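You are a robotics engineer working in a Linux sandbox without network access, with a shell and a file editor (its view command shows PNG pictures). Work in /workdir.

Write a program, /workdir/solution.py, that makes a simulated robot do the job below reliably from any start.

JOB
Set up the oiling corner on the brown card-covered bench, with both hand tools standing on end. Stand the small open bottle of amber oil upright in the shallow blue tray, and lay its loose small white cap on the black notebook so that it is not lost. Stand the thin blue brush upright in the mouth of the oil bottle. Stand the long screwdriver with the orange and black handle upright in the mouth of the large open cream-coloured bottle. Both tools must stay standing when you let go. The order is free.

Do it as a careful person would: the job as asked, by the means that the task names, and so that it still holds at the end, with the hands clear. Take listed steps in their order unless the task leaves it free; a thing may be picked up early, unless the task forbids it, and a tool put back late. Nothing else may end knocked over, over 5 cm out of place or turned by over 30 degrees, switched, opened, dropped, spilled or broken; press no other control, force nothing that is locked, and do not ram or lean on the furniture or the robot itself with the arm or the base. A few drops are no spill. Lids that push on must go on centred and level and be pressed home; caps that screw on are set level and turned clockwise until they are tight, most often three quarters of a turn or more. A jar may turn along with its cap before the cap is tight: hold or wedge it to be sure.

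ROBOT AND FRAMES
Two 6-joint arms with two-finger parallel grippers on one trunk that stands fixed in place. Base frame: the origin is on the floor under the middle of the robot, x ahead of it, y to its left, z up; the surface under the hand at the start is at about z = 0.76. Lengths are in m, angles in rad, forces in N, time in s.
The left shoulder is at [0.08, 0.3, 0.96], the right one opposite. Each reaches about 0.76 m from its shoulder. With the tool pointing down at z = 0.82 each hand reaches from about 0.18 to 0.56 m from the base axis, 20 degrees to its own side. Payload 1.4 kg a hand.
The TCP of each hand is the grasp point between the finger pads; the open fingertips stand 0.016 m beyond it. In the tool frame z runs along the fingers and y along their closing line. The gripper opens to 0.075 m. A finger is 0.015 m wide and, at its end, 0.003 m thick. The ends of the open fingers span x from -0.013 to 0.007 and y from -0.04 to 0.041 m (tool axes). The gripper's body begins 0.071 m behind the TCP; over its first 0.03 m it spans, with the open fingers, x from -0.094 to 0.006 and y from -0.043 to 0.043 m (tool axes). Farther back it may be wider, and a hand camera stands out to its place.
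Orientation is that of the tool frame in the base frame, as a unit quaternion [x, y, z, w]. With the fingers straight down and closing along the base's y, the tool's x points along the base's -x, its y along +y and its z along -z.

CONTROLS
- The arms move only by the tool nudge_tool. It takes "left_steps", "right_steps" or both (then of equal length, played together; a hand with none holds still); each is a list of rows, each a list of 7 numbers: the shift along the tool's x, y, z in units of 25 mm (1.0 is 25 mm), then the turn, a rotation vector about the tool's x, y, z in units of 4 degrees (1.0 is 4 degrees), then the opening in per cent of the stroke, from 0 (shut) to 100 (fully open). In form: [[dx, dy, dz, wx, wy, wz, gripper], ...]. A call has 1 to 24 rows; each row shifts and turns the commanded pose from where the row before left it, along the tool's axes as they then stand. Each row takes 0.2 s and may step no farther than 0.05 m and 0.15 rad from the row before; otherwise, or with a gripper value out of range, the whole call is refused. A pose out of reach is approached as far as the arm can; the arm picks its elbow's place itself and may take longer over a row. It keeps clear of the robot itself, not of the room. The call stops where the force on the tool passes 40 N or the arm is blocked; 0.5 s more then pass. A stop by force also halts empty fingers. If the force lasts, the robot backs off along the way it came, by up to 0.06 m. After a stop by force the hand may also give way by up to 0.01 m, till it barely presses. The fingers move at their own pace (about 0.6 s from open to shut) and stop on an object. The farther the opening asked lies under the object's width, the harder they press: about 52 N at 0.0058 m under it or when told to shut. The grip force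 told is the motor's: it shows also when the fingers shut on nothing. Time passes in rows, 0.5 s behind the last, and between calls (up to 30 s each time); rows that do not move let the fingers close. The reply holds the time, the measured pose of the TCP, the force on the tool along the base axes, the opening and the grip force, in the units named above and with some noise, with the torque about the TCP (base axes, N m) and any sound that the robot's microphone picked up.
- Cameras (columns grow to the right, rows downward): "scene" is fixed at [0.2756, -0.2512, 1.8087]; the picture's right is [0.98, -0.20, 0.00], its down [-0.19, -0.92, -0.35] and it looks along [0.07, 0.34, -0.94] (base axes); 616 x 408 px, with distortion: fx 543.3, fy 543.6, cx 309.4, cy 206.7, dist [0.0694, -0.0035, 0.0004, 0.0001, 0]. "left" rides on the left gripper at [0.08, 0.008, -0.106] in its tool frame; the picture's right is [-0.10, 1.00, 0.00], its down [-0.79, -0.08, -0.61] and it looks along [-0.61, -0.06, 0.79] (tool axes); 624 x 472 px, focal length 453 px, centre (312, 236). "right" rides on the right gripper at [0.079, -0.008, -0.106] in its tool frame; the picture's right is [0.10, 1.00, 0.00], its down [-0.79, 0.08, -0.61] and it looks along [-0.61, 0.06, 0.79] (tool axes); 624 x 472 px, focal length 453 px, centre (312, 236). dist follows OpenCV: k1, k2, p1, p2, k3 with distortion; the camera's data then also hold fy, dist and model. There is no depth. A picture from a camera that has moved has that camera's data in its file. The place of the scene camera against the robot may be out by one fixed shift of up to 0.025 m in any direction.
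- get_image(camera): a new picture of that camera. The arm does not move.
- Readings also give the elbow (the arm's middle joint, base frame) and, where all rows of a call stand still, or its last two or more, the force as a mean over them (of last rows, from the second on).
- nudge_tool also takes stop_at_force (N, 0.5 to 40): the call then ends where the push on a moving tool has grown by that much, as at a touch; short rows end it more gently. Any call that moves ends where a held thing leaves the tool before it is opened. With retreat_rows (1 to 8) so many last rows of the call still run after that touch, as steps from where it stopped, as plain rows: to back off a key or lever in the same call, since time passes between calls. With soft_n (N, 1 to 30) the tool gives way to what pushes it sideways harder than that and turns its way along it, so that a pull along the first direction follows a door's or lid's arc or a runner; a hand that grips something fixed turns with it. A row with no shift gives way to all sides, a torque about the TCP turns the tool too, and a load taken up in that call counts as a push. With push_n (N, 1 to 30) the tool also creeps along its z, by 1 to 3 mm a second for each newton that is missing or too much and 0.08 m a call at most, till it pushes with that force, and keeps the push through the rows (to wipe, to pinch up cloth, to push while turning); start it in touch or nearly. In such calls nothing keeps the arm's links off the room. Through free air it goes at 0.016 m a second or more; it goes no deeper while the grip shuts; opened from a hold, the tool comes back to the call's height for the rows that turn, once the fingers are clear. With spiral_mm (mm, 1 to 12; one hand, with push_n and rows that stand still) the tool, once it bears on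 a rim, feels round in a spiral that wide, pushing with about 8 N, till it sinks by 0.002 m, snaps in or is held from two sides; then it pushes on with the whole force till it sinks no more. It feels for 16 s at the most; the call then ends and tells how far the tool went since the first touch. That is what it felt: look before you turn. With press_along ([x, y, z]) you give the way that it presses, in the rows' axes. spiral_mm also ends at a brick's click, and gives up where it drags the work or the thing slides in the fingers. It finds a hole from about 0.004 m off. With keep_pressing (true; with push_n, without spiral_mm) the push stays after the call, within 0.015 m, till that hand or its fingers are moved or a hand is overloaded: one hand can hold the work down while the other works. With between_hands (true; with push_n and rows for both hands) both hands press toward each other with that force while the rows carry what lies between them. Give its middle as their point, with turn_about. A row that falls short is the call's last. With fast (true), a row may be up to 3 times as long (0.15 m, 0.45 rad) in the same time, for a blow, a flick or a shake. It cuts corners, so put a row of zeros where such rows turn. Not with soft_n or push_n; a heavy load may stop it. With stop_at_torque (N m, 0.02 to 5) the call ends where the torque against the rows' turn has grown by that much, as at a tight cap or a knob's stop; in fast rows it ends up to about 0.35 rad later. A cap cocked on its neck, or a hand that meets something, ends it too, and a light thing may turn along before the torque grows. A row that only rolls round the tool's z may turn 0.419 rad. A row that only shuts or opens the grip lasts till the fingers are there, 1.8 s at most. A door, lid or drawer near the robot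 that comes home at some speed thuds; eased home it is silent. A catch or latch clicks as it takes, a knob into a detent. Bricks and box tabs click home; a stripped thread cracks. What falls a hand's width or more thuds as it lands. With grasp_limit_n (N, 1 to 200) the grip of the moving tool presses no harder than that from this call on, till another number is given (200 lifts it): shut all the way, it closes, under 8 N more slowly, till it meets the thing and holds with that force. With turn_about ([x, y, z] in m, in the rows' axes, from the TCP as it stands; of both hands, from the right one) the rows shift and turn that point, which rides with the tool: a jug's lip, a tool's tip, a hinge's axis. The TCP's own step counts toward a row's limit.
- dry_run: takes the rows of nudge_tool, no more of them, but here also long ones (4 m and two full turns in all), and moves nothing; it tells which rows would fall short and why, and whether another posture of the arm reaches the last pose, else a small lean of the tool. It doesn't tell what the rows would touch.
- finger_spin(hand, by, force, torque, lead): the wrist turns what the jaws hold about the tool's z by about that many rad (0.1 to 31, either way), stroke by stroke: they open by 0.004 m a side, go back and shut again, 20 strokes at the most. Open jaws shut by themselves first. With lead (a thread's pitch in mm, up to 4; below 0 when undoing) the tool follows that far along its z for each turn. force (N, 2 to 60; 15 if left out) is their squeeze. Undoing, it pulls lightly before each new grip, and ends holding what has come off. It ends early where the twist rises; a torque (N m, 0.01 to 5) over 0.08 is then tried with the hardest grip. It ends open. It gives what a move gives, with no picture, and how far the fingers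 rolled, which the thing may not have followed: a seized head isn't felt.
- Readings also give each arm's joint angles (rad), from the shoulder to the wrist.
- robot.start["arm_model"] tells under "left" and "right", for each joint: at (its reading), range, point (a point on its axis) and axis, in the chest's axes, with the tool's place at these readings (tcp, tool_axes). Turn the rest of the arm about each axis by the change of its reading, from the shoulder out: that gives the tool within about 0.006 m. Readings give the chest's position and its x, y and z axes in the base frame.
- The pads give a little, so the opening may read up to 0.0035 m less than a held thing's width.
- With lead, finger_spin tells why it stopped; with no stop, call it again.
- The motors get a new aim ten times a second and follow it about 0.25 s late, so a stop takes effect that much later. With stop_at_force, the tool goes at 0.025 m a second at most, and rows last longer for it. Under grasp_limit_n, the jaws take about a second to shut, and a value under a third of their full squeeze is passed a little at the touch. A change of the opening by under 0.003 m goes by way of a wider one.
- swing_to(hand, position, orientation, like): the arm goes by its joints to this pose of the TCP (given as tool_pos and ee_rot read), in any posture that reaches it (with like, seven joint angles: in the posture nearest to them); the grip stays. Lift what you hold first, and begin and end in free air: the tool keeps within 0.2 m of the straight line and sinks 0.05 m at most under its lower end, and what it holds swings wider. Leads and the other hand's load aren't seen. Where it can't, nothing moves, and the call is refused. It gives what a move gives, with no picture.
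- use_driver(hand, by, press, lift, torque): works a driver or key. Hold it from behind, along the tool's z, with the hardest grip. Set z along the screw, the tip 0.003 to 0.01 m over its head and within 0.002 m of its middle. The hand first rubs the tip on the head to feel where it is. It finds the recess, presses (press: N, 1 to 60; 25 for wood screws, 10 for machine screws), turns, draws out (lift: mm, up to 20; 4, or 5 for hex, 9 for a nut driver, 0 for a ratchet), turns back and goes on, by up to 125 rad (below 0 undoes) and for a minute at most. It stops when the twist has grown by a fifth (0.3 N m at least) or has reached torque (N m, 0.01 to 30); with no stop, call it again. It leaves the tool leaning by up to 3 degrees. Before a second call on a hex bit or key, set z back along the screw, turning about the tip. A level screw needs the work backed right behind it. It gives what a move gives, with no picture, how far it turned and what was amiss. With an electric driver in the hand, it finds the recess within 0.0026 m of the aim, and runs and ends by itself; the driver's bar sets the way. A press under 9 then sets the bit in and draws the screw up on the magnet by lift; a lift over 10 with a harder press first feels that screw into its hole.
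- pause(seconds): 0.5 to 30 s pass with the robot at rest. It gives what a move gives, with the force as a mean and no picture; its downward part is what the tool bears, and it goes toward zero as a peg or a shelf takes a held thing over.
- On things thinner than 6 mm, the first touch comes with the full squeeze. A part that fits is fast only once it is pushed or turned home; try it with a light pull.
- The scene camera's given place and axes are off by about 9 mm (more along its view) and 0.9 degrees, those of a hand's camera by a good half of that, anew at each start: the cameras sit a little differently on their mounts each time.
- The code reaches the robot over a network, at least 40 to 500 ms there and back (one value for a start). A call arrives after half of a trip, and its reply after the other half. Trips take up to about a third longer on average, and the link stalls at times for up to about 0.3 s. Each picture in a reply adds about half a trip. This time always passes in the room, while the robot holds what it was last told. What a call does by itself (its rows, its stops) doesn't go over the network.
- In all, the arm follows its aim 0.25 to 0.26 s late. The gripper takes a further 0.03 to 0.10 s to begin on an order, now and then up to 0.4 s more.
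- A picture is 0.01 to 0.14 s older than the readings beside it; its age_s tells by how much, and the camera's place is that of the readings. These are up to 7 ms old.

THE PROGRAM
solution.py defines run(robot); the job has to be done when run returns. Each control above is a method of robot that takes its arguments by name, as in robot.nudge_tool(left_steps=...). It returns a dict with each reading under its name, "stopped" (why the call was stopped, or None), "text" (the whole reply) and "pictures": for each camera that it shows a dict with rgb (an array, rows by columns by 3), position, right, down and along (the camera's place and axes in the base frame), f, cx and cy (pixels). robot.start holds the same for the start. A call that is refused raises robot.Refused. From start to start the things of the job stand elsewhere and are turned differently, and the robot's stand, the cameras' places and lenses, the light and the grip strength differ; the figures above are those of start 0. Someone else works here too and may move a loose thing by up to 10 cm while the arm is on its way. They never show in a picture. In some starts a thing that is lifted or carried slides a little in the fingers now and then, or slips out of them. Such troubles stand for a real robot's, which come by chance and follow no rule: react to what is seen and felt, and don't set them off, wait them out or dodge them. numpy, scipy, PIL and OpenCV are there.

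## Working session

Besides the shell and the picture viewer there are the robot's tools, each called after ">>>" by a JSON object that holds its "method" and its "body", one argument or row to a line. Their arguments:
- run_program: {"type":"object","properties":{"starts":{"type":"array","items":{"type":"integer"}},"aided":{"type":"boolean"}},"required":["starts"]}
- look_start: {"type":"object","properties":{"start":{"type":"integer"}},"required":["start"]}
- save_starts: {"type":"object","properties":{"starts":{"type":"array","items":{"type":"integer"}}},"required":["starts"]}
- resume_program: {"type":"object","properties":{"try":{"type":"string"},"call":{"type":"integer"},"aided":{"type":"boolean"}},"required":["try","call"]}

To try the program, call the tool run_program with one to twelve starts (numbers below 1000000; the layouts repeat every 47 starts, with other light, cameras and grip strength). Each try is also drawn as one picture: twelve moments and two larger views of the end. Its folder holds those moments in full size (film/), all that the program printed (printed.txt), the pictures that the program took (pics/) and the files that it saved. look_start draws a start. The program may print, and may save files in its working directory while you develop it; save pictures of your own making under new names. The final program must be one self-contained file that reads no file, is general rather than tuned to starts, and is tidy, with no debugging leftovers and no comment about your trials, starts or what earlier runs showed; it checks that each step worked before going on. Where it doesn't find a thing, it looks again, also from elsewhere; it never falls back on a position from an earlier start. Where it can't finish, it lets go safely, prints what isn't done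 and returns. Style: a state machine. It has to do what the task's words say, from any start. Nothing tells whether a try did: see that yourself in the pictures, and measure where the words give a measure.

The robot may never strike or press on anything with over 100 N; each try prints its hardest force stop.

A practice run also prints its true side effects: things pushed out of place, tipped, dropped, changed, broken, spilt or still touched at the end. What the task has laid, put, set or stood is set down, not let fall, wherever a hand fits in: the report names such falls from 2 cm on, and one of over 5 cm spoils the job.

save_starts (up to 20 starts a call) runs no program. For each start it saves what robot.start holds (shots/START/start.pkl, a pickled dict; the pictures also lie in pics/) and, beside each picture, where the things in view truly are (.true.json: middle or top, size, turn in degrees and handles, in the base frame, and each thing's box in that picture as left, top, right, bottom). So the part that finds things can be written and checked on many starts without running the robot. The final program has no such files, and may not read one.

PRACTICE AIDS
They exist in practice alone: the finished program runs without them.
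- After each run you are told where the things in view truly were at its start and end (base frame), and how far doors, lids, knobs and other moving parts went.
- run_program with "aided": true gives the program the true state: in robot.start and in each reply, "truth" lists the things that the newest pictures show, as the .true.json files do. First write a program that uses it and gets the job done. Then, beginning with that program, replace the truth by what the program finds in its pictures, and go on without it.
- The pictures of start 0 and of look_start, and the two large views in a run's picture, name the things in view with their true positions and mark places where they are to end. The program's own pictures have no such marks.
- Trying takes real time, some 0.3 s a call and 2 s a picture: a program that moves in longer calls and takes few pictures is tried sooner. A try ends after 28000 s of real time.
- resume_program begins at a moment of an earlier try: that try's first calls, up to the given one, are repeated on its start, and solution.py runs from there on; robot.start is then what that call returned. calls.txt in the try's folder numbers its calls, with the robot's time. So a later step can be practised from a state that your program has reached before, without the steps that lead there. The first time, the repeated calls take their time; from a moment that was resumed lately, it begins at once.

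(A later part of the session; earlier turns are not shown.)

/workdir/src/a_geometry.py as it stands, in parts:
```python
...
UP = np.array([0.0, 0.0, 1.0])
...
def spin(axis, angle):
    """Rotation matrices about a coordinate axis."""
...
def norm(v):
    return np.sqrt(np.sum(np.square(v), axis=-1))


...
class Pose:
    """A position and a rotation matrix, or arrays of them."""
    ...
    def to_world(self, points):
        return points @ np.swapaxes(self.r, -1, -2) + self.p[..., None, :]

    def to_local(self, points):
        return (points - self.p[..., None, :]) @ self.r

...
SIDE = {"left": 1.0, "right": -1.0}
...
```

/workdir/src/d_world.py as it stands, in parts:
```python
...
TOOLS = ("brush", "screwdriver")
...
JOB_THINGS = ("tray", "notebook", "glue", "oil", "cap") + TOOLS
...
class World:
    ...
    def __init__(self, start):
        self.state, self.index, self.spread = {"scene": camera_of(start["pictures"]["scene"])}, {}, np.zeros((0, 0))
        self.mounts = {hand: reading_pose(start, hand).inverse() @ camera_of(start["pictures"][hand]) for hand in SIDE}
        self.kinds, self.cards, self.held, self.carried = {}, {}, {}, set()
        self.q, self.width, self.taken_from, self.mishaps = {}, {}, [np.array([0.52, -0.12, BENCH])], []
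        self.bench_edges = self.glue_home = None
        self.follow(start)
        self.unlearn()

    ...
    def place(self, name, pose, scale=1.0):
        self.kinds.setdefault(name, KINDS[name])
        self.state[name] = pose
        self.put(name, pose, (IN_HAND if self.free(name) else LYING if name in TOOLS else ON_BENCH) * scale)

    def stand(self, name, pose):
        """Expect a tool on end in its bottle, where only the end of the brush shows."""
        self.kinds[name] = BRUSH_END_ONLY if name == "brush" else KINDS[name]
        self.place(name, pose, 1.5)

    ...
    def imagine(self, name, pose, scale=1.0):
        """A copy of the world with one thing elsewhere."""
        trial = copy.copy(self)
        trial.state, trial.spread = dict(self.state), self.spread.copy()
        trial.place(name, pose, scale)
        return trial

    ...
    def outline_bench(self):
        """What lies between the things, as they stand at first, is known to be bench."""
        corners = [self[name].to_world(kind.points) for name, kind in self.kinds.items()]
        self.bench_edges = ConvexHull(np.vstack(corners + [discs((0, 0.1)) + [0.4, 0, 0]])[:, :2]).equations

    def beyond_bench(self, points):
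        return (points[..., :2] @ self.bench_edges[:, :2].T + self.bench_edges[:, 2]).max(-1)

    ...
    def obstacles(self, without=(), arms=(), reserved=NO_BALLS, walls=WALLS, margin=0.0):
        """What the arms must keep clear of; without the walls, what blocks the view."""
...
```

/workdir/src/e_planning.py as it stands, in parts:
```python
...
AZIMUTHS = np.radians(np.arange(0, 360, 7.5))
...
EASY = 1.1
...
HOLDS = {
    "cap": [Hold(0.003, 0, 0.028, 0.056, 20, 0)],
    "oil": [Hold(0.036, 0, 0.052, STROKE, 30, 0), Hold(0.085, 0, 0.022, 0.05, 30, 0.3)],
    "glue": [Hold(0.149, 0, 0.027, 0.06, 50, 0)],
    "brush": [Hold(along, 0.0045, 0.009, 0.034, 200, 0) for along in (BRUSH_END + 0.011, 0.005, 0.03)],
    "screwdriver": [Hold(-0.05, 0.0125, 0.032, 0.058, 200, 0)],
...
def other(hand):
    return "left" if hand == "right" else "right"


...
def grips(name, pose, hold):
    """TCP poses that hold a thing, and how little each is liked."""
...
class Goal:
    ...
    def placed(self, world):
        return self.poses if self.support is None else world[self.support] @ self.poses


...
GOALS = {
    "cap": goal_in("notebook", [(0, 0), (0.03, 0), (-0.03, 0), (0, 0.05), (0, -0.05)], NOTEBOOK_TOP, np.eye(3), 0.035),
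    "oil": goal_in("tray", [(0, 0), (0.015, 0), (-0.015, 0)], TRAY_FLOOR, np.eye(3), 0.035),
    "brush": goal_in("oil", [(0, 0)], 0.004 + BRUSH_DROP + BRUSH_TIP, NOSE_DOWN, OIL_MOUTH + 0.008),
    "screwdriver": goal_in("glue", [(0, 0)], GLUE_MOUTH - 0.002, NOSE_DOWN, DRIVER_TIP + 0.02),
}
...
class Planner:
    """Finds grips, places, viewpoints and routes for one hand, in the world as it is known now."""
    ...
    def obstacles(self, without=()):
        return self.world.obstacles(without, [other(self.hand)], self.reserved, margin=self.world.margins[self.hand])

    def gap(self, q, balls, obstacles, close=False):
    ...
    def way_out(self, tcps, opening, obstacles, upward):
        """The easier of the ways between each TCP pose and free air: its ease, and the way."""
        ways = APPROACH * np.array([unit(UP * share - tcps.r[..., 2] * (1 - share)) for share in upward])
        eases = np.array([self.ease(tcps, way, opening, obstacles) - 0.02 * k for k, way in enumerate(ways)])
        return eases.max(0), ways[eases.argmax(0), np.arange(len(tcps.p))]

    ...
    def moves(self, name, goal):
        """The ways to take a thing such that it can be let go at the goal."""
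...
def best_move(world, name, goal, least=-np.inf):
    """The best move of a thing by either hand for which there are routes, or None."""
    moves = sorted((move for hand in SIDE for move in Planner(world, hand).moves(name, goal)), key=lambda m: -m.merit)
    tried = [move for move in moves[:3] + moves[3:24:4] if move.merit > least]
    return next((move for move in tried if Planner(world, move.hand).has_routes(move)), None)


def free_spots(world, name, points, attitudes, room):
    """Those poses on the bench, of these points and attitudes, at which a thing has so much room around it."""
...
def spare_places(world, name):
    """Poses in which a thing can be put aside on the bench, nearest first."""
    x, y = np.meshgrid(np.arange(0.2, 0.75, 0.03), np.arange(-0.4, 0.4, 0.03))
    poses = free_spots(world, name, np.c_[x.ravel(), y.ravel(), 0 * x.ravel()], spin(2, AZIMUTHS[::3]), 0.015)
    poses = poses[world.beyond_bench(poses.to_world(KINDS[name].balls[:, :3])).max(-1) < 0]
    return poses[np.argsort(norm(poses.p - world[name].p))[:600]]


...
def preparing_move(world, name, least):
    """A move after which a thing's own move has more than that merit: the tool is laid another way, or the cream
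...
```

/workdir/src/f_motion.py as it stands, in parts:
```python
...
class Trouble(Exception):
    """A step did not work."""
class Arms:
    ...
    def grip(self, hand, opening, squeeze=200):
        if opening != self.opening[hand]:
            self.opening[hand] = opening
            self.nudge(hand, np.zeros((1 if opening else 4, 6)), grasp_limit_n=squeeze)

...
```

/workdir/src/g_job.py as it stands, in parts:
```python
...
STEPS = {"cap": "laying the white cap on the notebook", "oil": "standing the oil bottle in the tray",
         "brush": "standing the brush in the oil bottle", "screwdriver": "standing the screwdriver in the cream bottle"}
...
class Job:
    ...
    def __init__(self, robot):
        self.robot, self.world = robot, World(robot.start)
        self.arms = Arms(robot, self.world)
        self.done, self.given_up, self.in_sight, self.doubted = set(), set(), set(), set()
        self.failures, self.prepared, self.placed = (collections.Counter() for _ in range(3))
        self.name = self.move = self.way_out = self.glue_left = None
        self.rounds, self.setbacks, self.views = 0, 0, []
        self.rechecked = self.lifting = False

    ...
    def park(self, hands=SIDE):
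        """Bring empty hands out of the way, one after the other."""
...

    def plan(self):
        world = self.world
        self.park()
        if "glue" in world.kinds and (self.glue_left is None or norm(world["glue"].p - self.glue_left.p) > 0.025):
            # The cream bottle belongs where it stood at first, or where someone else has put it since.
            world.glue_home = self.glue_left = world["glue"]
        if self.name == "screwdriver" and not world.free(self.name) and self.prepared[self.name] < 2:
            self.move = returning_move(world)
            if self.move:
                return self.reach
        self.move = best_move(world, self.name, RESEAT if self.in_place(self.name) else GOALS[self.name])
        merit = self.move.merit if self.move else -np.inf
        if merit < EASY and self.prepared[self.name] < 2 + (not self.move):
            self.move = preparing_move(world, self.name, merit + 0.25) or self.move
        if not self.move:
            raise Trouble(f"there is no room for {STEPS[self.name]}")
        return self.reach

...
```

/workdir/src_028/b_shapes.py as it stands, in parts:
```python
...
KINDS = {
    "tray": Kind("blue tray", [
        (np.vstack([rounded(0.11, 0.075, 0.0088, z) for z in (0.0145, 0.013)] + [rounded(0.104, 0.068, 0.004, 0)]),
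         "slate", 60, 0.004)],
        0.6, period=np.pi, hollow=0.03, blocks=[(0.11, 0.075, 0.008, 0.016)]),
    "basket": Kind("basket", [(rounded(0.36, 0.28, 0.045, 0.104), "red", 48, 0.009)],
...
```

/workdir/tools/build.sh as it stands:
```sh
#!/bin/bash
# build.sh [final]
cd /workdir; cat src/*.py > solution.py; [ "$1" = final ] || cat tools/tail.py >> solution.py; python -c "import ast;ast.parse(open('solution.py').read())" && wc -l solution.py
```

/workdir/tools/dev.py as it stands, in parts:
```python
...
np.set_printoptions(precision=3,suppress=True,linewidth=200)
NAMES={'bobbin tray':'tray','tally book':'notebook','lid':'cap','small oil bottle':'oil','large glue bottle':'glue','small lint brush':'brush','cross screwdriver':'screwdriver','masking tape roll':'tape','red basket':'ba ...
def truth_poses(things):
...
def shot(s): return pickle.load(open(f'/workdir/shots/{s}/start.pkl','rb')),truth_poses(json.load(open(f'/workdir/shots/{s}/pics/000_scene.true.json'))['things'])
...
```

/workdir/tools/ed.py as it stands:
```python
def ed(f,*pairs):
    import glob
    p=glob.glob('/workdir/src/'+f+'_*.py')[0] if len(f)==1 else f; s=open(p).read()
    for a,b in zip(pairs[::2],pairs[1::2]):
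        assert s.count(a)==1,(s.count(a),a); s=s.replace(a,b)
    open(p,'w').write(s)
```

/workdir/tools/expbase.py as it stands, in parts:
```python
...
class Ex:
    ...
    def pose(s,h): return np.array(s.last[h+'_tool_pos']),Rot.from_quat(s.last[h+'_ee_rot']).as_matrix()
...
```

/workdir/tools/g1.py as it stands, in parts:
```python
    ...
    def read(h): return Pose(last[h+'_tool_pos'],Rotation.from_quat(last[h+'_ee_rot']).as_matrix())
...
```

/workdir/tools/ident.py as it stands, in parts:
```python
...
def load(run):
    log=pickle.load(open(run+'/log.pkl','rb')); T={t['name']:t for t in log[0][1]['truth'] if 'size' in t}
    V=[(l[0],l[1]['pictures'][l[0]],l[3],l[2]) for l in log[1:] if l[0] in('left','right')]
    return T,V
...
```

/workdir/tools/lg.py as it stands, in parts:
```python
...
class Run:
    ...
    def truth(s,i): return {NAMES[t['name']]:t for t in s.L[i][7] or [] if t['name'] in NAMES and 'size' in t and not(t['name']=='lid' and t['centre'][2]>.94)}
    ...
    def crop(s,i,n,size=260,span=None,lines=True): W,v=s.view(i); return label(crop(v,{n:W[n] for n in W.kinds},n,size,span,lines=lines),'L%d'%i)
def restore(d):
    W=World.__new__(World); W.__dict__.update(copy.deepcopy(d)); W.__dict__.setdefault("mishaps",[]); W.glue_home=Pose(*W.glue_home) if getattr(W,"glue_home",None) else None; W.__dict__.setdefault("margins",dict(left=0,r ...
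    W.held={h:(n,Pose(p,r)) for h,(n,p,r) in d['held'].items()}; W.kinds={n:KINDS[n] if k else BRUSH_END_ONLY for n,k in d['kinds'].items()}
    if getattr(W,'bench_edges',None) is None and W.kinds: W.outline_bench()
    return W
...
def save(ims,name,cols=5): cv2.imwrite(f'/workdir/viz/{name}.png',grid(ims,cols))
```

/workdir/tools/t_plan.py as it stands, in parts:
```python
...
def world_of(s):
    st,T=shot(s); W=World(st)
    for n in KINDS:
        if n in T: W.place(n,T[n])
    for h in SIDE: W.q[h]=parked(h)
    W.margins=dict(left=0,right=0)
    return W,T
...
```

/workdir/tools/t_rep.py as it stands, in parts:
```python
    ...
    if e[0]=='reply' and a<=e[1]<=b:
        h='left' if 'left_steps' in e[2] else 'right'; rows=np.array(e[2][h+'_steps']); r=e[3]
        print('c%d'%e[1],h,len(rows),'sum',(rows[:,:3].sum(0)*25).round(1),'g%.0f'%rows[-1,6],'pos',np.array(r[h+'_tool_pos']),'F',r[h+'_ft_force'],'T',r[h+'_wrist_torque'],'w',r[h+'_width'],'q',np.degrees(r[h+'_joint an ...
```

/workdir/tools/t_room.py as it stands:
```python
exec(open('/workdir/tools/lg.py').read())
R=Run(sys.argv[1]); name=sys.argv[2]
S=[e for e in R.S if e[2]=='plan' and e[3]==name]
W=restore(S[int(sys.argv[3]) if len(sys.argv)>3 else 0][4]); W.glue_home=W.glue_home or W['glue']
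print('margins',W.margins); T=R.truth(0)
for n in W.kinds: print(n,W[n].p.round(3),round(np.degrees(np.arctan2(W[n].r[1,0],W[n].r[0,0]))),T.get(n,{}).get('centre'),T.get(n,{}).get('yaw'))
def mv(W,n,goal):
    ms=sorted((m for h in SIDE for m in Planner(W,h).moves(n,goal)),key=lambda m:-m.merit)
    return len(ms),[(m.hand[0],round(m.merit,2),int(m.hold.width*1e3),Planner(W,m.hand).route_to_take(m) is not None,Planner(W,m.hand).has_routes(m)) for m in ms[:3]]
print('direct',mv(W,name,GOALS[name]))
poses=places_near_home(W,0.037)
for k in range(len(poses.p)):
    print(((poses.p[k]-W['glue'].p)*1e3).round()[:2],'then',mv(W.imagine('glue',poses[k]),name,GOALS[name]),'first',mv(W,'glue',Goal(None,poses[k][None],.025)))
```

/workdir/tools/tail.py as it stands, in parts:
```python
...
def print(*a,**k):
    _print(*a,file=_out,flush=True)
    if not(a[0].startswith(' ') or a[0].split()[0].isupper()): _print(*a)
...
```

```bash
cd /workdir/tools && export OMP_NUM_THREADS=1 OPENBLAS_NUM_THREADS=1 && cat > /tmp/y.py <<'EOF'
exec(open('/workdir/tools/lg.py').read())
out=[]
for d in sorted(glob.glob('/workdir/runs/02[4-9]_*')):
    try: R=Run(d.split('/')[-1])
    except Exception: continue
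    S=[e for e in R.S if e[2]=='plan' and e[3]=='oil']
    if not S: continue
    p,r=S[0][4]['state']['glue']; t=[R.truth(i).get('glue') for i in range(len(R.L)) if R.L[i][1]<=S[0][1] and 'glue' in R.truth(i)][-1]
    out.append('%s:%d/%d'%(d[14:].replace('_start','.'),(np.degrees(np.arctan2(r[1,0],r[0,0]))-t['yaw']+90)%180-90,t['yaw']%180))
print(*out)
L=pickle.load(open('/workdir/runs/016_start9/log.pkl','rb'))
prev=None
for e in L:
    if e[0]=='look':
        t=[(t['centre'],t['yaw']) for t in e[7] or [] if t['name']=='large glue bottle']
        if t and t!=prev: print('c',e[1],t); prev=t
    if e[0]=='reply' and 'grasp_limit_n' in e[2] and e[2]['grasp_limit_n']==50:
        h='left' if 'left_steps' in e[2] else 'right'; y=Rotation.from_quat(e[3][h+'_ee_rot']).as_matrix()[:,1]; print('grip c',e[1],h,e[3][h+'_width'],'closing azimuth',np.degrees(np.arctan2(y[1],y[0])).round())
R=Run('029_start1061'); save([R.crop(i,'glue',300) for i in (1,3,8,10)]+[R.crop(i,'glue',300,lines=False) for i in (1,3,8,10)],'glue1061',4)
EOF
python /tmp/y.py
```

```text
024.31:-2/98 024.32:1/175 024.33:0/125 024.34:-3/98 024.35:0/98 024.36:-3/123 024.37:0/176 024.38:-4/176 025.25:-4/174 025.32:0/175 025.36:-2/123 025.37:0/176 026.48:0/98 026.50:4/178 026.54:-4/0 026.56:1/106 026.57:0/98 026.61:0/110 026.65:-2/98 026.70:-3/0 027.13:2/98 027.14:0/110 027.48:-2/98 027.5:1/98 027.54:-5/0 027.56:0/106 027.70:-2/0 027.75:3/89 028.14:0/110 028.16:-1/1 028.2:0/98 028.5:2/98 028.52:0/98 028.68:2/177 028.70:-2/0 028.9:0/106 029.1034:-2/98 029.1037:0/178 029.1041:-4/0 029.1044:-2/98 029.1053:2/98 029.1057:0/0 029.1059:-1/174 029.1061:8/66 029.1065:0/98 029.1070:1/123 029.1071:1/176 029.1072:-1/176
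c 5 [([0.6, -0.181, 0.846], 106.0)]
grip c 71 right 0.0264 closing azimuth -142.0
c 76 [([0.607, -0.184, 0.846], 122.0)]
grip c 89 right 0.0267 closing azimuth -142.0
c 94 [([0.613, -0.18, 0.846], 125.0)]
```

View /workdir/viz/glue1061.png

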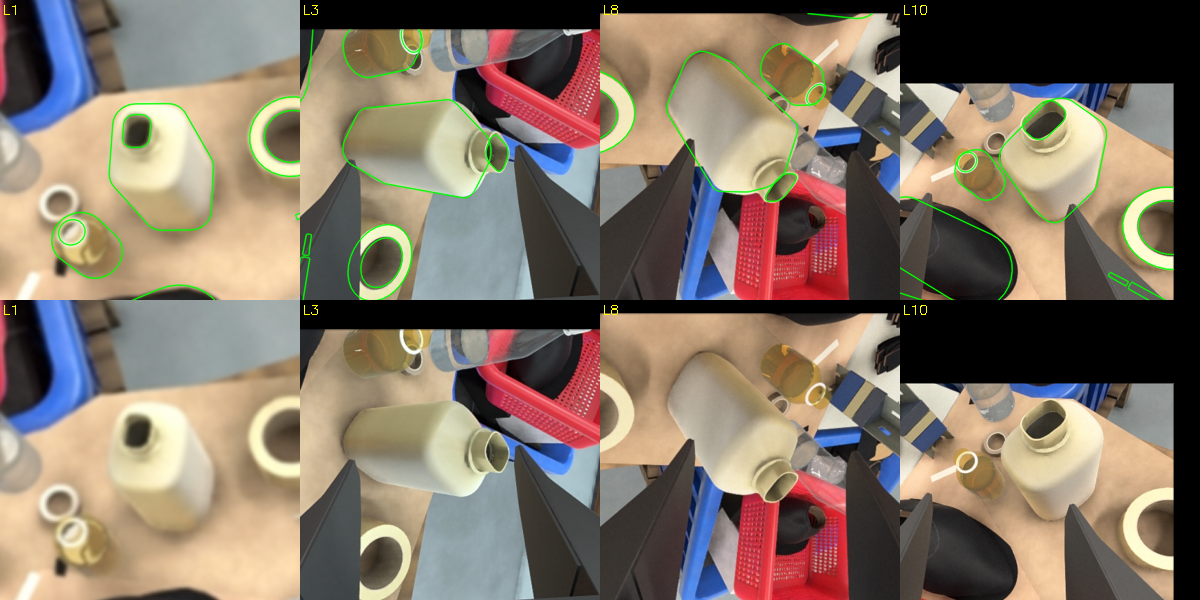

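```bash
cd /workdir/tools && export OMP_NUM_THREADS=1 OPENBLAS_NUM_THREADS=1 && cat > /tmp/e4.py <<'EOF'
import sys; sys.path.insert(0,'/workdir/tools')
from ed import ed
ed('e','''        # The cream bottle's neck is oval and has to be taken across its narrow side.
        azimuths = np.arctan2(pose.r[1, 0], pose.r[0, 0]) + np.array([0, np.pi]) if name == "glue" else AZIMUTHS
        azimuth, tilt = (a.ravel() for a in np.meshgrid(azimuths, np.radians(np.arange(-60, 91, 10))))
        r, point, inward = spin(2, azimuth) @ spin(1, np.pi - tilt), pose.p + UP * hold.along, -UP[None]
        dislike, past = 0.15 * np.abs(tilt - 0.3), hold.past
''','''        # The cream bottle's neck is oval: the fingers turn the bottle unless they close across its narrow side.
        yaw = np.arctan2(pose.r[1, 0], pose.r[0, 0])
        azimuths, skews = ([yaw, yaw + np.pi], [0, -0.13, 0.13, -0.26, 0.26]) if name == "glue" else (AZIMUTHS, [0])
        azimuth, skew, tilt = (a.ravel() for a in np.meshgrid(azimuths, skews, np.radians(np.arange(-60, 91, 10))))
        r, point, inward = spin(2, azimuth + skew) @ spin(1, np.pi - tilt), pose.p + UP * hold.along, -UP[None]
        dislike, past = 0.15 * np.abs(tilt - 0.3) + 15 * skew ** 2, hold.past
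''')
EOF
python /tmp/e4.py; python t_room.py 029_start1061 oil 2>&1 | tail -9 | sed 's/np.float64//g' | cut -c1-10,110-260
cat > t_mc.py <<'EOF'
exec(open('/workdir/tools/t_plan.py').read().split("if __name__")[0])
# noisy poses (and optionally a thing moved by someone): is there a plan for the step?
layouts,n,name,moved=eval(sys.argv[1]),int(sys.argv[2]),sys.argv[3],sys.argv[4] if len(sys.argv)>4 else None
def noisy(s,i):
    g=np.random.default_rng(100*s+i); W,T=world_of(s); common=np.r_[g.normal(0,.007,2),0]
    for m in list(W.kinds): W.place(m,W[m].moved(np.r_[common+np.r_[g.normal(0,.0015,2),0],0,0,g.normal(0,.07 if m=='glue' else .015)]))
    W.outline_bench()
    for m in STEPS:
        if m==name: break
        end=GOALS[m].placed(W)[0]; W.taken_from.append(W[m].p); W.stand(m,end) if m in TOOLS else W.place(m,end)
    while moved:
        a=g.uniform(0,6.28); p=W[moved].p+g.uniform(.03,.1)*np.array([np.cos(a),np.sin(a),0])
        if len(free_spots(W,moved,p[None],W[moved].r[None],.01).p) and W.beyond_bench(p)<.01: W.place(moved,Pose(p,W[moved].r)); break
    W.glue_home=W['glue']; return W
if __name__=='__main__':
  for s in layouts:
    line='%2d'%s; t0=time.time()
    for i in range(n):
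        W=noisy(s,i); t=''
        for k in range(4):
            m=best_move(W,name,GOALS[name]); merit=m.merit if m else -np.inf
            if merit<EASY and k<2+(not m):
                f=preparing_move(W,name,merit+.25)
                if f: t+='%s%.1f>'%(f.name[0],f.merit); W.place(f.name,f.goal.placed(W)[f.end]); continue
            break
        line+=' '+t+('%.1f'%merit if m else 'NONE')
    print(line,'%.0fs'%(time.time()-t0),flush=True)
EOF
(timeout 520 python t_mc.py "[9,14,27,5,19,21,25]" 8 oil > /tmp/p0.txt 2>&1 & timeout 520 python t_mc.py "[36,16,8,28,33,37,24,1]" 8 oil > /tmp/p1.txt 2>&1; wait); cat /tmp/p0.txt /tmp/p1.txt
```

```text
[19. 32.] 27, True, True)])
[ 1. 37.] , 27, True, True)])
[-18.  32.), 27, True, True), ('r', (0.67), 27, True, True), ('r', (0.34), 27, True, True)])
[-32.  18.True)]) first (11, [('r', (0.86), 27, True, True), ('r', (0.7), 27, True, True), ('r', (0.68), 27, True, True)])
[-32. -19.True)]) first (11, [('r', (0.94), 27, True, True), ('r', (0.88), 27, True, True), ('r', (0.7), 27, True, True)])
[-18. -32.True)]) first (11, [('r', (0.93), 27, True, True), ('r', (0.87), 27, True, True), ('r', (0.69), 27, True, True)])
[  1. -37.True)]) first (9, [('r', (0.6), 27, True, True), ('r', (0.09), 27, True, True), ('r', (0.01), 27, True, True)])
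[ 19. -32.rue)]) first (5, [('r', (-0.02), 27, True, True), ('r', (-0.08), 27, True, True), ('r', (-0.2), 27, True, True)])
[ 33. -19.22), 27, True, True)])
 9 g0.1>0.6 g0.1>0.7 g0.1>0.4 g0.6>0.8 g0.1>0.6 g0.5>0.8 g0.1>0.7 g0.1>0.8 103s
14 g0.7>1.1 g1.5>1.4 g1.5>1.4 g1.5>1.4 g0.1>1.1 g1.4>1.4 g1.4>1.4 g1.6>1.4 85s
27 g1.2>1.2 g1.3>1.3 g1.4>1.3 g1.5>1.3 g1.3>1.3 g1.3>1.3 g1.3>1.3 g1.3>1.3 79s
 5 g0.5>1.5 1.4 0.8 1.2 1.2 g1.2>1.5 0.7 g0.8>1.5 53s
19 g1.0>1.6 g1.1>1.6 g1.2>1.6 g1.0>1.6 1.1 g1.2>1.6 g1.2>1.6 g1.1>1.6 70s
21 g1.5>1.5 g1.5>1.5 g1.5>1.5 g1.5>1.5 g1.5>1.5 g1.5>1.4 g1.4>1.4 g1.5>1.5 76s
25 g1.4>1.3 g1.4>1.3 g1.4>1.3 g1.4>1.3 g1.4>1.3 g1.4>1.3 g1.4>1.3 g1.4>1.3 48s
36 g1.0>1.4 g1.7>1.3 g1.4>1.4 g1.4>1.4 g1.7>1.4 g1.4>1.3 g1.7>1.4 g1.4>1.3 112s
16 g1.4>1.4 g1.5>1.4 g1.4>1.3 g1.4>1.4 g1.4>1.3 g1.4>1.3 g1.4>1.4 g1.4>1.4 60s
 8 g1.4>1.3 g1.4>1.3 g1.4>1.3 g1.4>1.3 g1.4>1.3 g1.4>1.3 g1.4>1.3 g1.4>1.3 53s
28 1.0 1.0 g1.2>1.4 0.9 0.9 g1.1>1.4 1.0 g1.5>1.4 45s
33 g1.2>1.3 1.2 g1.6>1.3 0.9 g1.2>1.3 0.8 1.2 1.2 45s
37 g1.5>1.4 g1.4>1.4 g1.4>1.4 g1.4>1.4 g1.5>1.4 g1.5>1.4 g1.4>1.4 g1.4>1.4 43s
24 1.2 1.2 1.1 1.0 1.2 1.1 1.2 1.2 17s
 1 1.2 1.2 1.3 1.1 1.2 1.3 1.3 1.1 13s
```

```bash
cd /workdir/tools && export OMP_NUM_THREADS=1 OPENBLAS_NUM_THREADS=1 && python - <<'EOF'
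from ed import ed
ed('e','15 * skew ** 2','4 * np.abs(skew)')
EOF
(timeout 570 python t_mc.py "[1,7,10,13,22,26,31,2,6,18,34,33,30,23]" 4 brush > /tmp/p0.txt 2>&1 & timeout 570 python t_mc.py "range(0,39)" 3 oil oil > /tmp/p1.txt 2>&1; wait); cat /tmp/p0.txt; echo; paste - - - < /tmp/p1.txt
```

```text
 1 b1.7>1.5 b1.8>1.7 b1.6>1.7 b1.8>1.7 16s
 7 b1.8>1.7 b1.8>1.7 b1.9>1.7 b1.9>1.7 26s
10 b1.7>1.4 b1.8>1.4 b1.8>1.4 b1.8>1.4 18s
13 b1.8>1.7 b1.7>1.7 b1.9>1.7 b1.9>1.7 20s
22 b1.9>1.7 b1.9>1.8 b1.9>1.8 b1.9>1.7 16s
26 b1.9>1.7 b1.7>1.7 b1.8>1.7 b1.8>1.4 16s
31 b1.7>1.7 b1.8>1.7 b1.9>1.7 b1.9>1.7 13s
 2 1.6 b1.8>1.7 b1.8>1.8 1.3 10s
 6 1.2 b1.7>1.7 b1.7>1.7 b1.8>1.7 23s
18 b1.8>1.6 b2.0>1.7 b2.0>1.7 b1.9>1.8 20s
34 b2.0>1.7 b2.0>1.7 b1.8>1.7 b2.0>1.7 19s
33 1.3 1.1 1.1 b1.9>1.6 6s
30 0.4 1.5 0.3 1.7 39s
23 g1.5>1.1 g1.5>1.1 g1.5>1.2 g1.5>1.1 116s

 0 1.6 1.8 1.8 7s	 1 1.5 1.4 1.4 6s	 2 1.8 1.5 1.5 7s
 3 1.8 1.8 1.6 6s	 4 1.3 1.6 1.8 6s	 5 1.2 0.7 1.2 8s
 6 1.5 1.8 1.5 5s	 7 1.5 1.5 1.9 11s	 8 g1.4>1.3 g1.4>1.3 g1.4>1.3 19s
 9 g0.1>0.3 g0.1>1.3 g0.1>1.2 18s	10 1.2 1.5 1.5 4s	11 1.7 1.5 1.5 6s
12 1.8 1.5 1.5 6s	13 1.4 1.8 1.8 8s	14 g0.7>1.4 g1.2>1.4 g1.2>1.4 44s
15 1.8 g1.4>1.4 1.8 13s	16 g1.4>1.4 1.2 g1.4>1.4 14s	17 1.7 1.7 1.7 6s
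18 1.6 1.6 g1.0>1.6 12s	19 1.5 1.5 1.5 5s	20 1.7 1.8 1.6 5s
21 1.4 1.4 g1.5>1.4 14s	22 1.8 1.8 1.7 8s	23 1.9 1.4 1.8 8s
24 1.5 1.5 1.4 7s	25 g1.4>1.3 g1.4>1.3 g1.4>1.3 24s	26 1.8 1.8 1.8 7s
27 g1.2>1.0 g1.3>1.2 g1.2>1.2 30s	28 1.3 g0.7>1.4 1.4 13s	29 g1.7>1.7 g1.7>1.5 g1.7>1.4 40s
30 1.8 0.8 1.7 10s	31 1.8 1.7 1.5 7s	32 1.8 1.7 1.8 8s
33 g1.2>1.2 g1.6>1.1 g1.6>0.9 32s	34 1.8 1.5 1.8 7s	35 1.5 1.5 1.8 6s
36 g0.9>1.4 g1.6>1.4 g1.2>1.4 34s	37 1.4 g1.4>1.4 1.4 10s	38 1.7 1.5 1.6 6s
```

```bash
cd /workdir/tools && export OMP_NUM_THREADS=1 OPENBLAS_NUM_THREADS=1 && cat > /tmp/mv.py <<'EOF'
exec(open('/workdir/tools/lg.py').read())
# what was moved by the person: jumps of things that no hand held
for d in sorted(glob.glob('/workdir/runs/02[1-9]_*')):
    try: R=Run(d.split('/')[-1])
    except Exception: continue
    last={}; touched=set(); out=[]
    for e in R.log:
        if e[0]=='state' and e[2]=='carry': touched|={v[0] for v in e[4]['held'].values()}
        if e[0]=='state' and e[2]=='grasp': g=True
        if e[0]=='look':
            touched|={v[0] for v in e[5]['held'].values()}
            for t in e[7] or []:
                n=NAMES.get(t['name'])
                if n in JOB_THINGS and 'size' in t and not(n=='cap' and t['centre'][2]>.9):
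                    c=np.array(t['centre'])
                    if n in last and n not in touched and norm(c-last[n][0])>.015: out.append('%s(%.2f,%.2f)%s/%d'%(n[:3],*last[n][0][:2],((c-last[n][0])[:2]*1e3).round().astype(int).tolist(),t['yaw']-last[n][1]))
                    last[n]=(c,t['yaw'])
    if out: print(d[14:].replace('_start','.'),*out,end='; ')
EOF
python /tmp/mv.py
```

```text
022.21 not(0.35,0.12)[-22, 62]/-357; 022.27 scr(0.35,-0.17)[14, 50]/-1; 022.28 glu(0.53,-0.19)[-28, -10]/10 glu(0.51,-0.20)[1, -52]/35 glu(0.51,-0.25)[4, -44]/-35 glu(0.51,-0.30)[-289, -26]/184; 023.27 scr(0.35,-0.17)[23, -88]/-3; 025.32 scr(0.33,-0.12)[32, -77]/-1; 026.54 not(0.30,0.25)[72, -29]/-7; 026.56 not(0.36,0.20)[12, 68]/2; 027.13 not(0.35,0.22)[17, 58]/-359; 028.68 scr(0.30,-0.21)[9, 29]/0; 029.1061 scr(0.35,-0.17)[22, -41]/-2; 029.1065 scr(0.29,0.00)[14, -27]/-1; 
```

```bash
cd /workdir/tools && export OMP_NUM_THREADS=1 OPENBLAS_NUM_THREADS=1; (timeout 560 python t_mc.py "range(0,39)" 4 screwdriver screwdriver > /tmp/p0.txt 2>&1 & (timeout 200 python t_mc.py "range(0,39,2)" 2 cap notebook > /tmp/p1.txt 2>&1; timeout 350 python t_mc.py "range(0,39)" 2 brush brush > /tmp/p2.txt 2>&1); wait); for f in 0 1 2; do echo "$f: $(wc -l < /tmp/p$f.txt) lines; odd ones:"; grep -E "NONE|>| 0\.| -0|Error" /tmp/p$f.txt | paste - - - ; done
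```

```text
0: 39 lines; odd ones:
19 s0.3>1.8 1.8 1.9 1.8 46s	27 1.8 1.8 1.1 s1.7>1.8 6s	
1: 10 lines; odd ones:
  File "/workdir/tools/t_mc.py", line 19, in <module>	ValueError: zero-size array to reduction operation minimum which has no identity	
2: 39 lines; odd ones:
 1 b1.8>1.7 b1.6>1.7 9s	 2 b1.9>1.7 1.7 4s	 4 1.7 b1.8>1.7 6s
 5 b0.9>1.4 1.4 30s	 8 b1.9>1.7 b1.9>1.7 8s	10 b1.8>1.6 b1.8>1.6 9s
13 b1.9>1.7 b1.9>1.7 14s	14 b1.9>1.7 1.6 6s	16 NONE NONE 35s
20 1.6 b1.6>1.7 7s	21 b1.8>1.7 1.7 4s	22 b1.9>1.8 1.3 4s
23 b1.9>1.7 g1.5>1.7 22s	24 b1.9>1.7 1.6 2s	25 NONE NONE 21s
28 b2.0>1.7 1.7 3s	30 1.7 b1.7>1.4 5s	31 b1.7>1.6 1.6 3s
32 b1.9>1.7 b1.9>1.6 5s	34 b2.0>1.7 1.7 3s	
```

```bash
cd /workdir/tools && export OMP_NUM_THREADS=1 OPENBLAS_NUM_THREADS=1 && cat > /tmp/n.py <<'EOF'
import sys; sys.argv=['', '[]','1','brush','brush']
exec(open('/workdir/tools/t_mc.py').read().split("if __name__=='__main__':\n  for s in layouts")[0])
for s in (16,25):
  for i in (0,1):
    W=noisy(s,i); T=shot(s)[1]
    print(s,i,'brush',T['brush'].p[:2],'->',W['brush'].p[:2],'yaw',np.degrees(np.arctan2(*W['brush'].r[[1,0],0])).round(),'glue',W['glue'].p[:2],'tray',W['tray'].p[:2],'scr',W['screwdriver'].p[:2],'tape',W['tape'].p[:2])
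    for h in SIDE:
        P=Planner(W,h); o=[]
        for hold in HOLDS['brush']:
            tcps,_=grips('brush',W['brush'],hold); o.append(round(float(P.way_out(tcps,hold.opening,P.obstacles(),(0,.5,1))[0].max()),2))
        print('   ',h,'grip ease',o,'moves',len(P.moves('brush',GOALS['brush'])))
    sp=spare_places(W,'brush'); ks=np.random.default_rng(0).permutation(min(len(sp.p),150))[:24]
    print('    then',[ (lambda m: round(float(m.merit),1) if m else None)(best_move(W.imagine('brush',sp[k]),'brush',GOALS['brush'])) for k in ks[:12]])
EOF
python /tmp/n.py
```

```text
16 0 brush [ 0.374 -0.058] -> [0.331 0.005] yaw -91.0 glue [ 0.537 -0.149] tray [0.459 0.012] scr [0.3   0.002] tape [ 0.421 -0.197]
    left grip ease [-0.21, -0.53, -1.16] moves 0
    right grip ease [-0.05, -0.78, -0.77] moves 0
    then [None, None, None, 1.3, None, 0.7, 0.5, None, 1.5, 1.6, 0.4, None]
16 1 brush [ 0.374 -0.058] -> [0.404 0.001] yaw -89.0 glue [ 0.539 -0.163] tray [ 0.458 -0.004] scr [ 0.299 -0.019] tape [ 0.424 -0.217]
    left grip ease [-0.03, -0.72, -0.15] moves 0
    right grip ease [-0.14, -0.22, -0.03] moves 0
    then [1.7, 1.7, 1.7, 1.7, 1.6, 1.7, 1.7, 0.2, 0.3, 1.7, 0.5, 1.7]
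25 0 brush [ 0.448 -0.115] -> [ 0.468 -0.06 ] yaw -86.0 glue [ 0.594 -0.232] tray [ 0.523 -0.048] scr [ 0.386 -0.176] tape [ 0.487 -0.258]
    left grip ease [-0.51, -1.48, -1.37] moves 0
    right grip ease [-0.07, -0.11, -0.06] moves 0
    then [1.7, 1.7, 1.6, 1.3, None, None, None, 1.7, 1.6, 1.7, 1.4, 1.6]
25 1 brush [ 0.448 -0.115] -> [ 0.453 -0.043] yaw -88.0 glue [ 0.579 -0.214] tray [ 0.509 -0.027] scr [ 0.373 -0.156] tape [ 0.472 -0.237]
    left grip ease [-0.6, -0.45, -0.75] moves 0
    right grip ease [-0.08, -0.15, -0.06] moves 0
    then [1.5, 1.3, 1.3, 0.4, None, 0.7, None, 1.3, 1.7, 1.2, 1.2, 0.5]
```

```bash
cd /workdir/tools && export OMP_NUM_THREADS=1 OPENBLAS_NUM_THREADS=1 && python - <<'EOF'
from ed import ed
ed('d','''        self.bench_edges = self.glue_home = None
''','''        self.bench_edges = self.glue_home = None
        self.allowance = 0.0
''')
ed('e','''        return self.world.obstacles(without, [other(self.hand)], self.reserved, margin=self.world.margins[self.hand])
''','''        margin = self.world.margins[self.hand] - self.world.allowance
        return self.world.obstacles(without, [other(self.hand)], self.reserved, margin=margin)
''')
ed('g','''        self.failures, self.prepared, self.placed = (collections.Counter() for _ in range(3))
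''','''        self.failures, self.cramped, self.prepared, self.placed = (collections.Counter() for _ in range(4))
''','''    def plan(self):
        world = self.world
        self.park()
''','''    def plan(self):
        """Choose a hand and a grip. Each time there was no room, the hand may pass things a little more closely."""
        world = self.world
        self.park()
        world.allowance = 0.001 * min(self.cramped[self.name], 3)
''','''            raise Trouble(f"there is no room for''','''            self.cramped[self.name] += 1
            raise Trouble(f"there is no room for''')
ed('/workdir/tools/lg.py','W.__dict__.setdefault("mishaps",[]);','W.__dict__.setdefault("mishaps",[]); W.__dict__.setdefault("allowance",0.);')
ed('/workdir/tools/t_mc.py',"W=noisy(s,i); t=''","W=noisy(s,i); t=''; W.allowance=float(sys.argv[5]) if len(sys.argv)>5 else 0.")
EOF
python t_mc.py "[16,25]" 2 brush brush 0.001; python t_mc.py "[16,25]" 2 brush brush 0.002; cd .. && awk 'length>120 {print FILENAME":"FNR}' src/*.py; python tools/t_unused.py; tools/build.sh; python -c "print([(s,s%47) for s in (1061,2001,2026,2029,2030,2037,2040,2042,2046,2049,2054,2057)])"
```

```text
16 b0.3>1.7 NONE 26s
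25 NONE NONE 23s
16 b0.6>1.8 NONE 27s
25 NONE NONE 22s
never read: ['_', '__getitem__', '__init__', '__matmul__', 'numpy']
undefined: ['np', 'refusal', 'trouble']
risk_of_spilling {'q'}
risk_of_falling {'way'}
1843 solution.py
[(1061, 27), (2001, 27), (2026, 5), (2029, 8), (2030, 9), (2037, 16), (2040, 19), (2042, 21), (2046, 25), (2049, 28), (2054, 33), (2057, 36)]
```

```bash
cd /workdir/tools && export OMP_NUM_THREADS=1 OPENBLAS_NUM_THREADS=1 && cat > /tmp/n2.py <<'EOF'
exec(open('/workdir/tools/t_plan.py').read().split("if __name__")[0])
def eot(W,name): return max(Planner(W,h).way_out(grips(name,W[name],hold)[0],hold.opening,Planner(W,h).obstacles(),(0,.5,1))[0].max() for h in SIDE for hold in HOLDS[name])
o=[]
for s in range(39):
    W,T=world_of(s); W.place('cap',GOALS['cap'].placed(W)[0]); L=W.imagine('oil',GOALS['oil'].placed(W)[0]); L.taken_from=W.taken_from+[W['oil'].p]
    d=(W['tray'].to_local(W['brush'].to_world(KINDS['brush'].balls[:,:3])))
    o.append('%d:%.1f/%.1f/%d'%(s,eot(W,'brush'),eot(L,'brush'),norm(d[:,:2]).min()*1e3))
print(*o)
EOF
python /tmp/n2.py
```

```text
0:1.0/1.0/85 1:1.0/1.0/96 2:1.0/1.0/170 3:1.0/1.0/150 4:1.0/1.0/226 5:1.0/1.0/138 6:1.0/1.0/143 7:1.0/1.0/59 8:1.0/1.0/105 9:1.0/1.0/117 10:1.0/1.0/147 11:1.0/1.0/110 12:1.0/1.0/123 13:1.0/1.0/59 14:1.0/1.0/105 15:1.0/1.0/128 16:1.0/1.0/100 17:1.0/1.0/142 18:1.0/1.0/93 19:1.0/1.0/100 20:1.0/1.0/95 21:1.0/1.0/107 22:1.0/1.0/91 23:0.2/-0.0/58 24:1.0/1.0/86 25:1.0/1.0/82 26:1.0/1.0/184 27:1.0/1.0/141 28:1.0/1.0/120 29:1.0/1.0/91 30:0.7/0.7/64 31:1.0/1.0/151 32:1.0/1.0/71 33:1.0/1.0/221 34:1.0/1.0/79 35:1.0/1.0/128 36:1.0/1.0/134 37:1.0/1.0/139 38:1.0/1.0/87
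```

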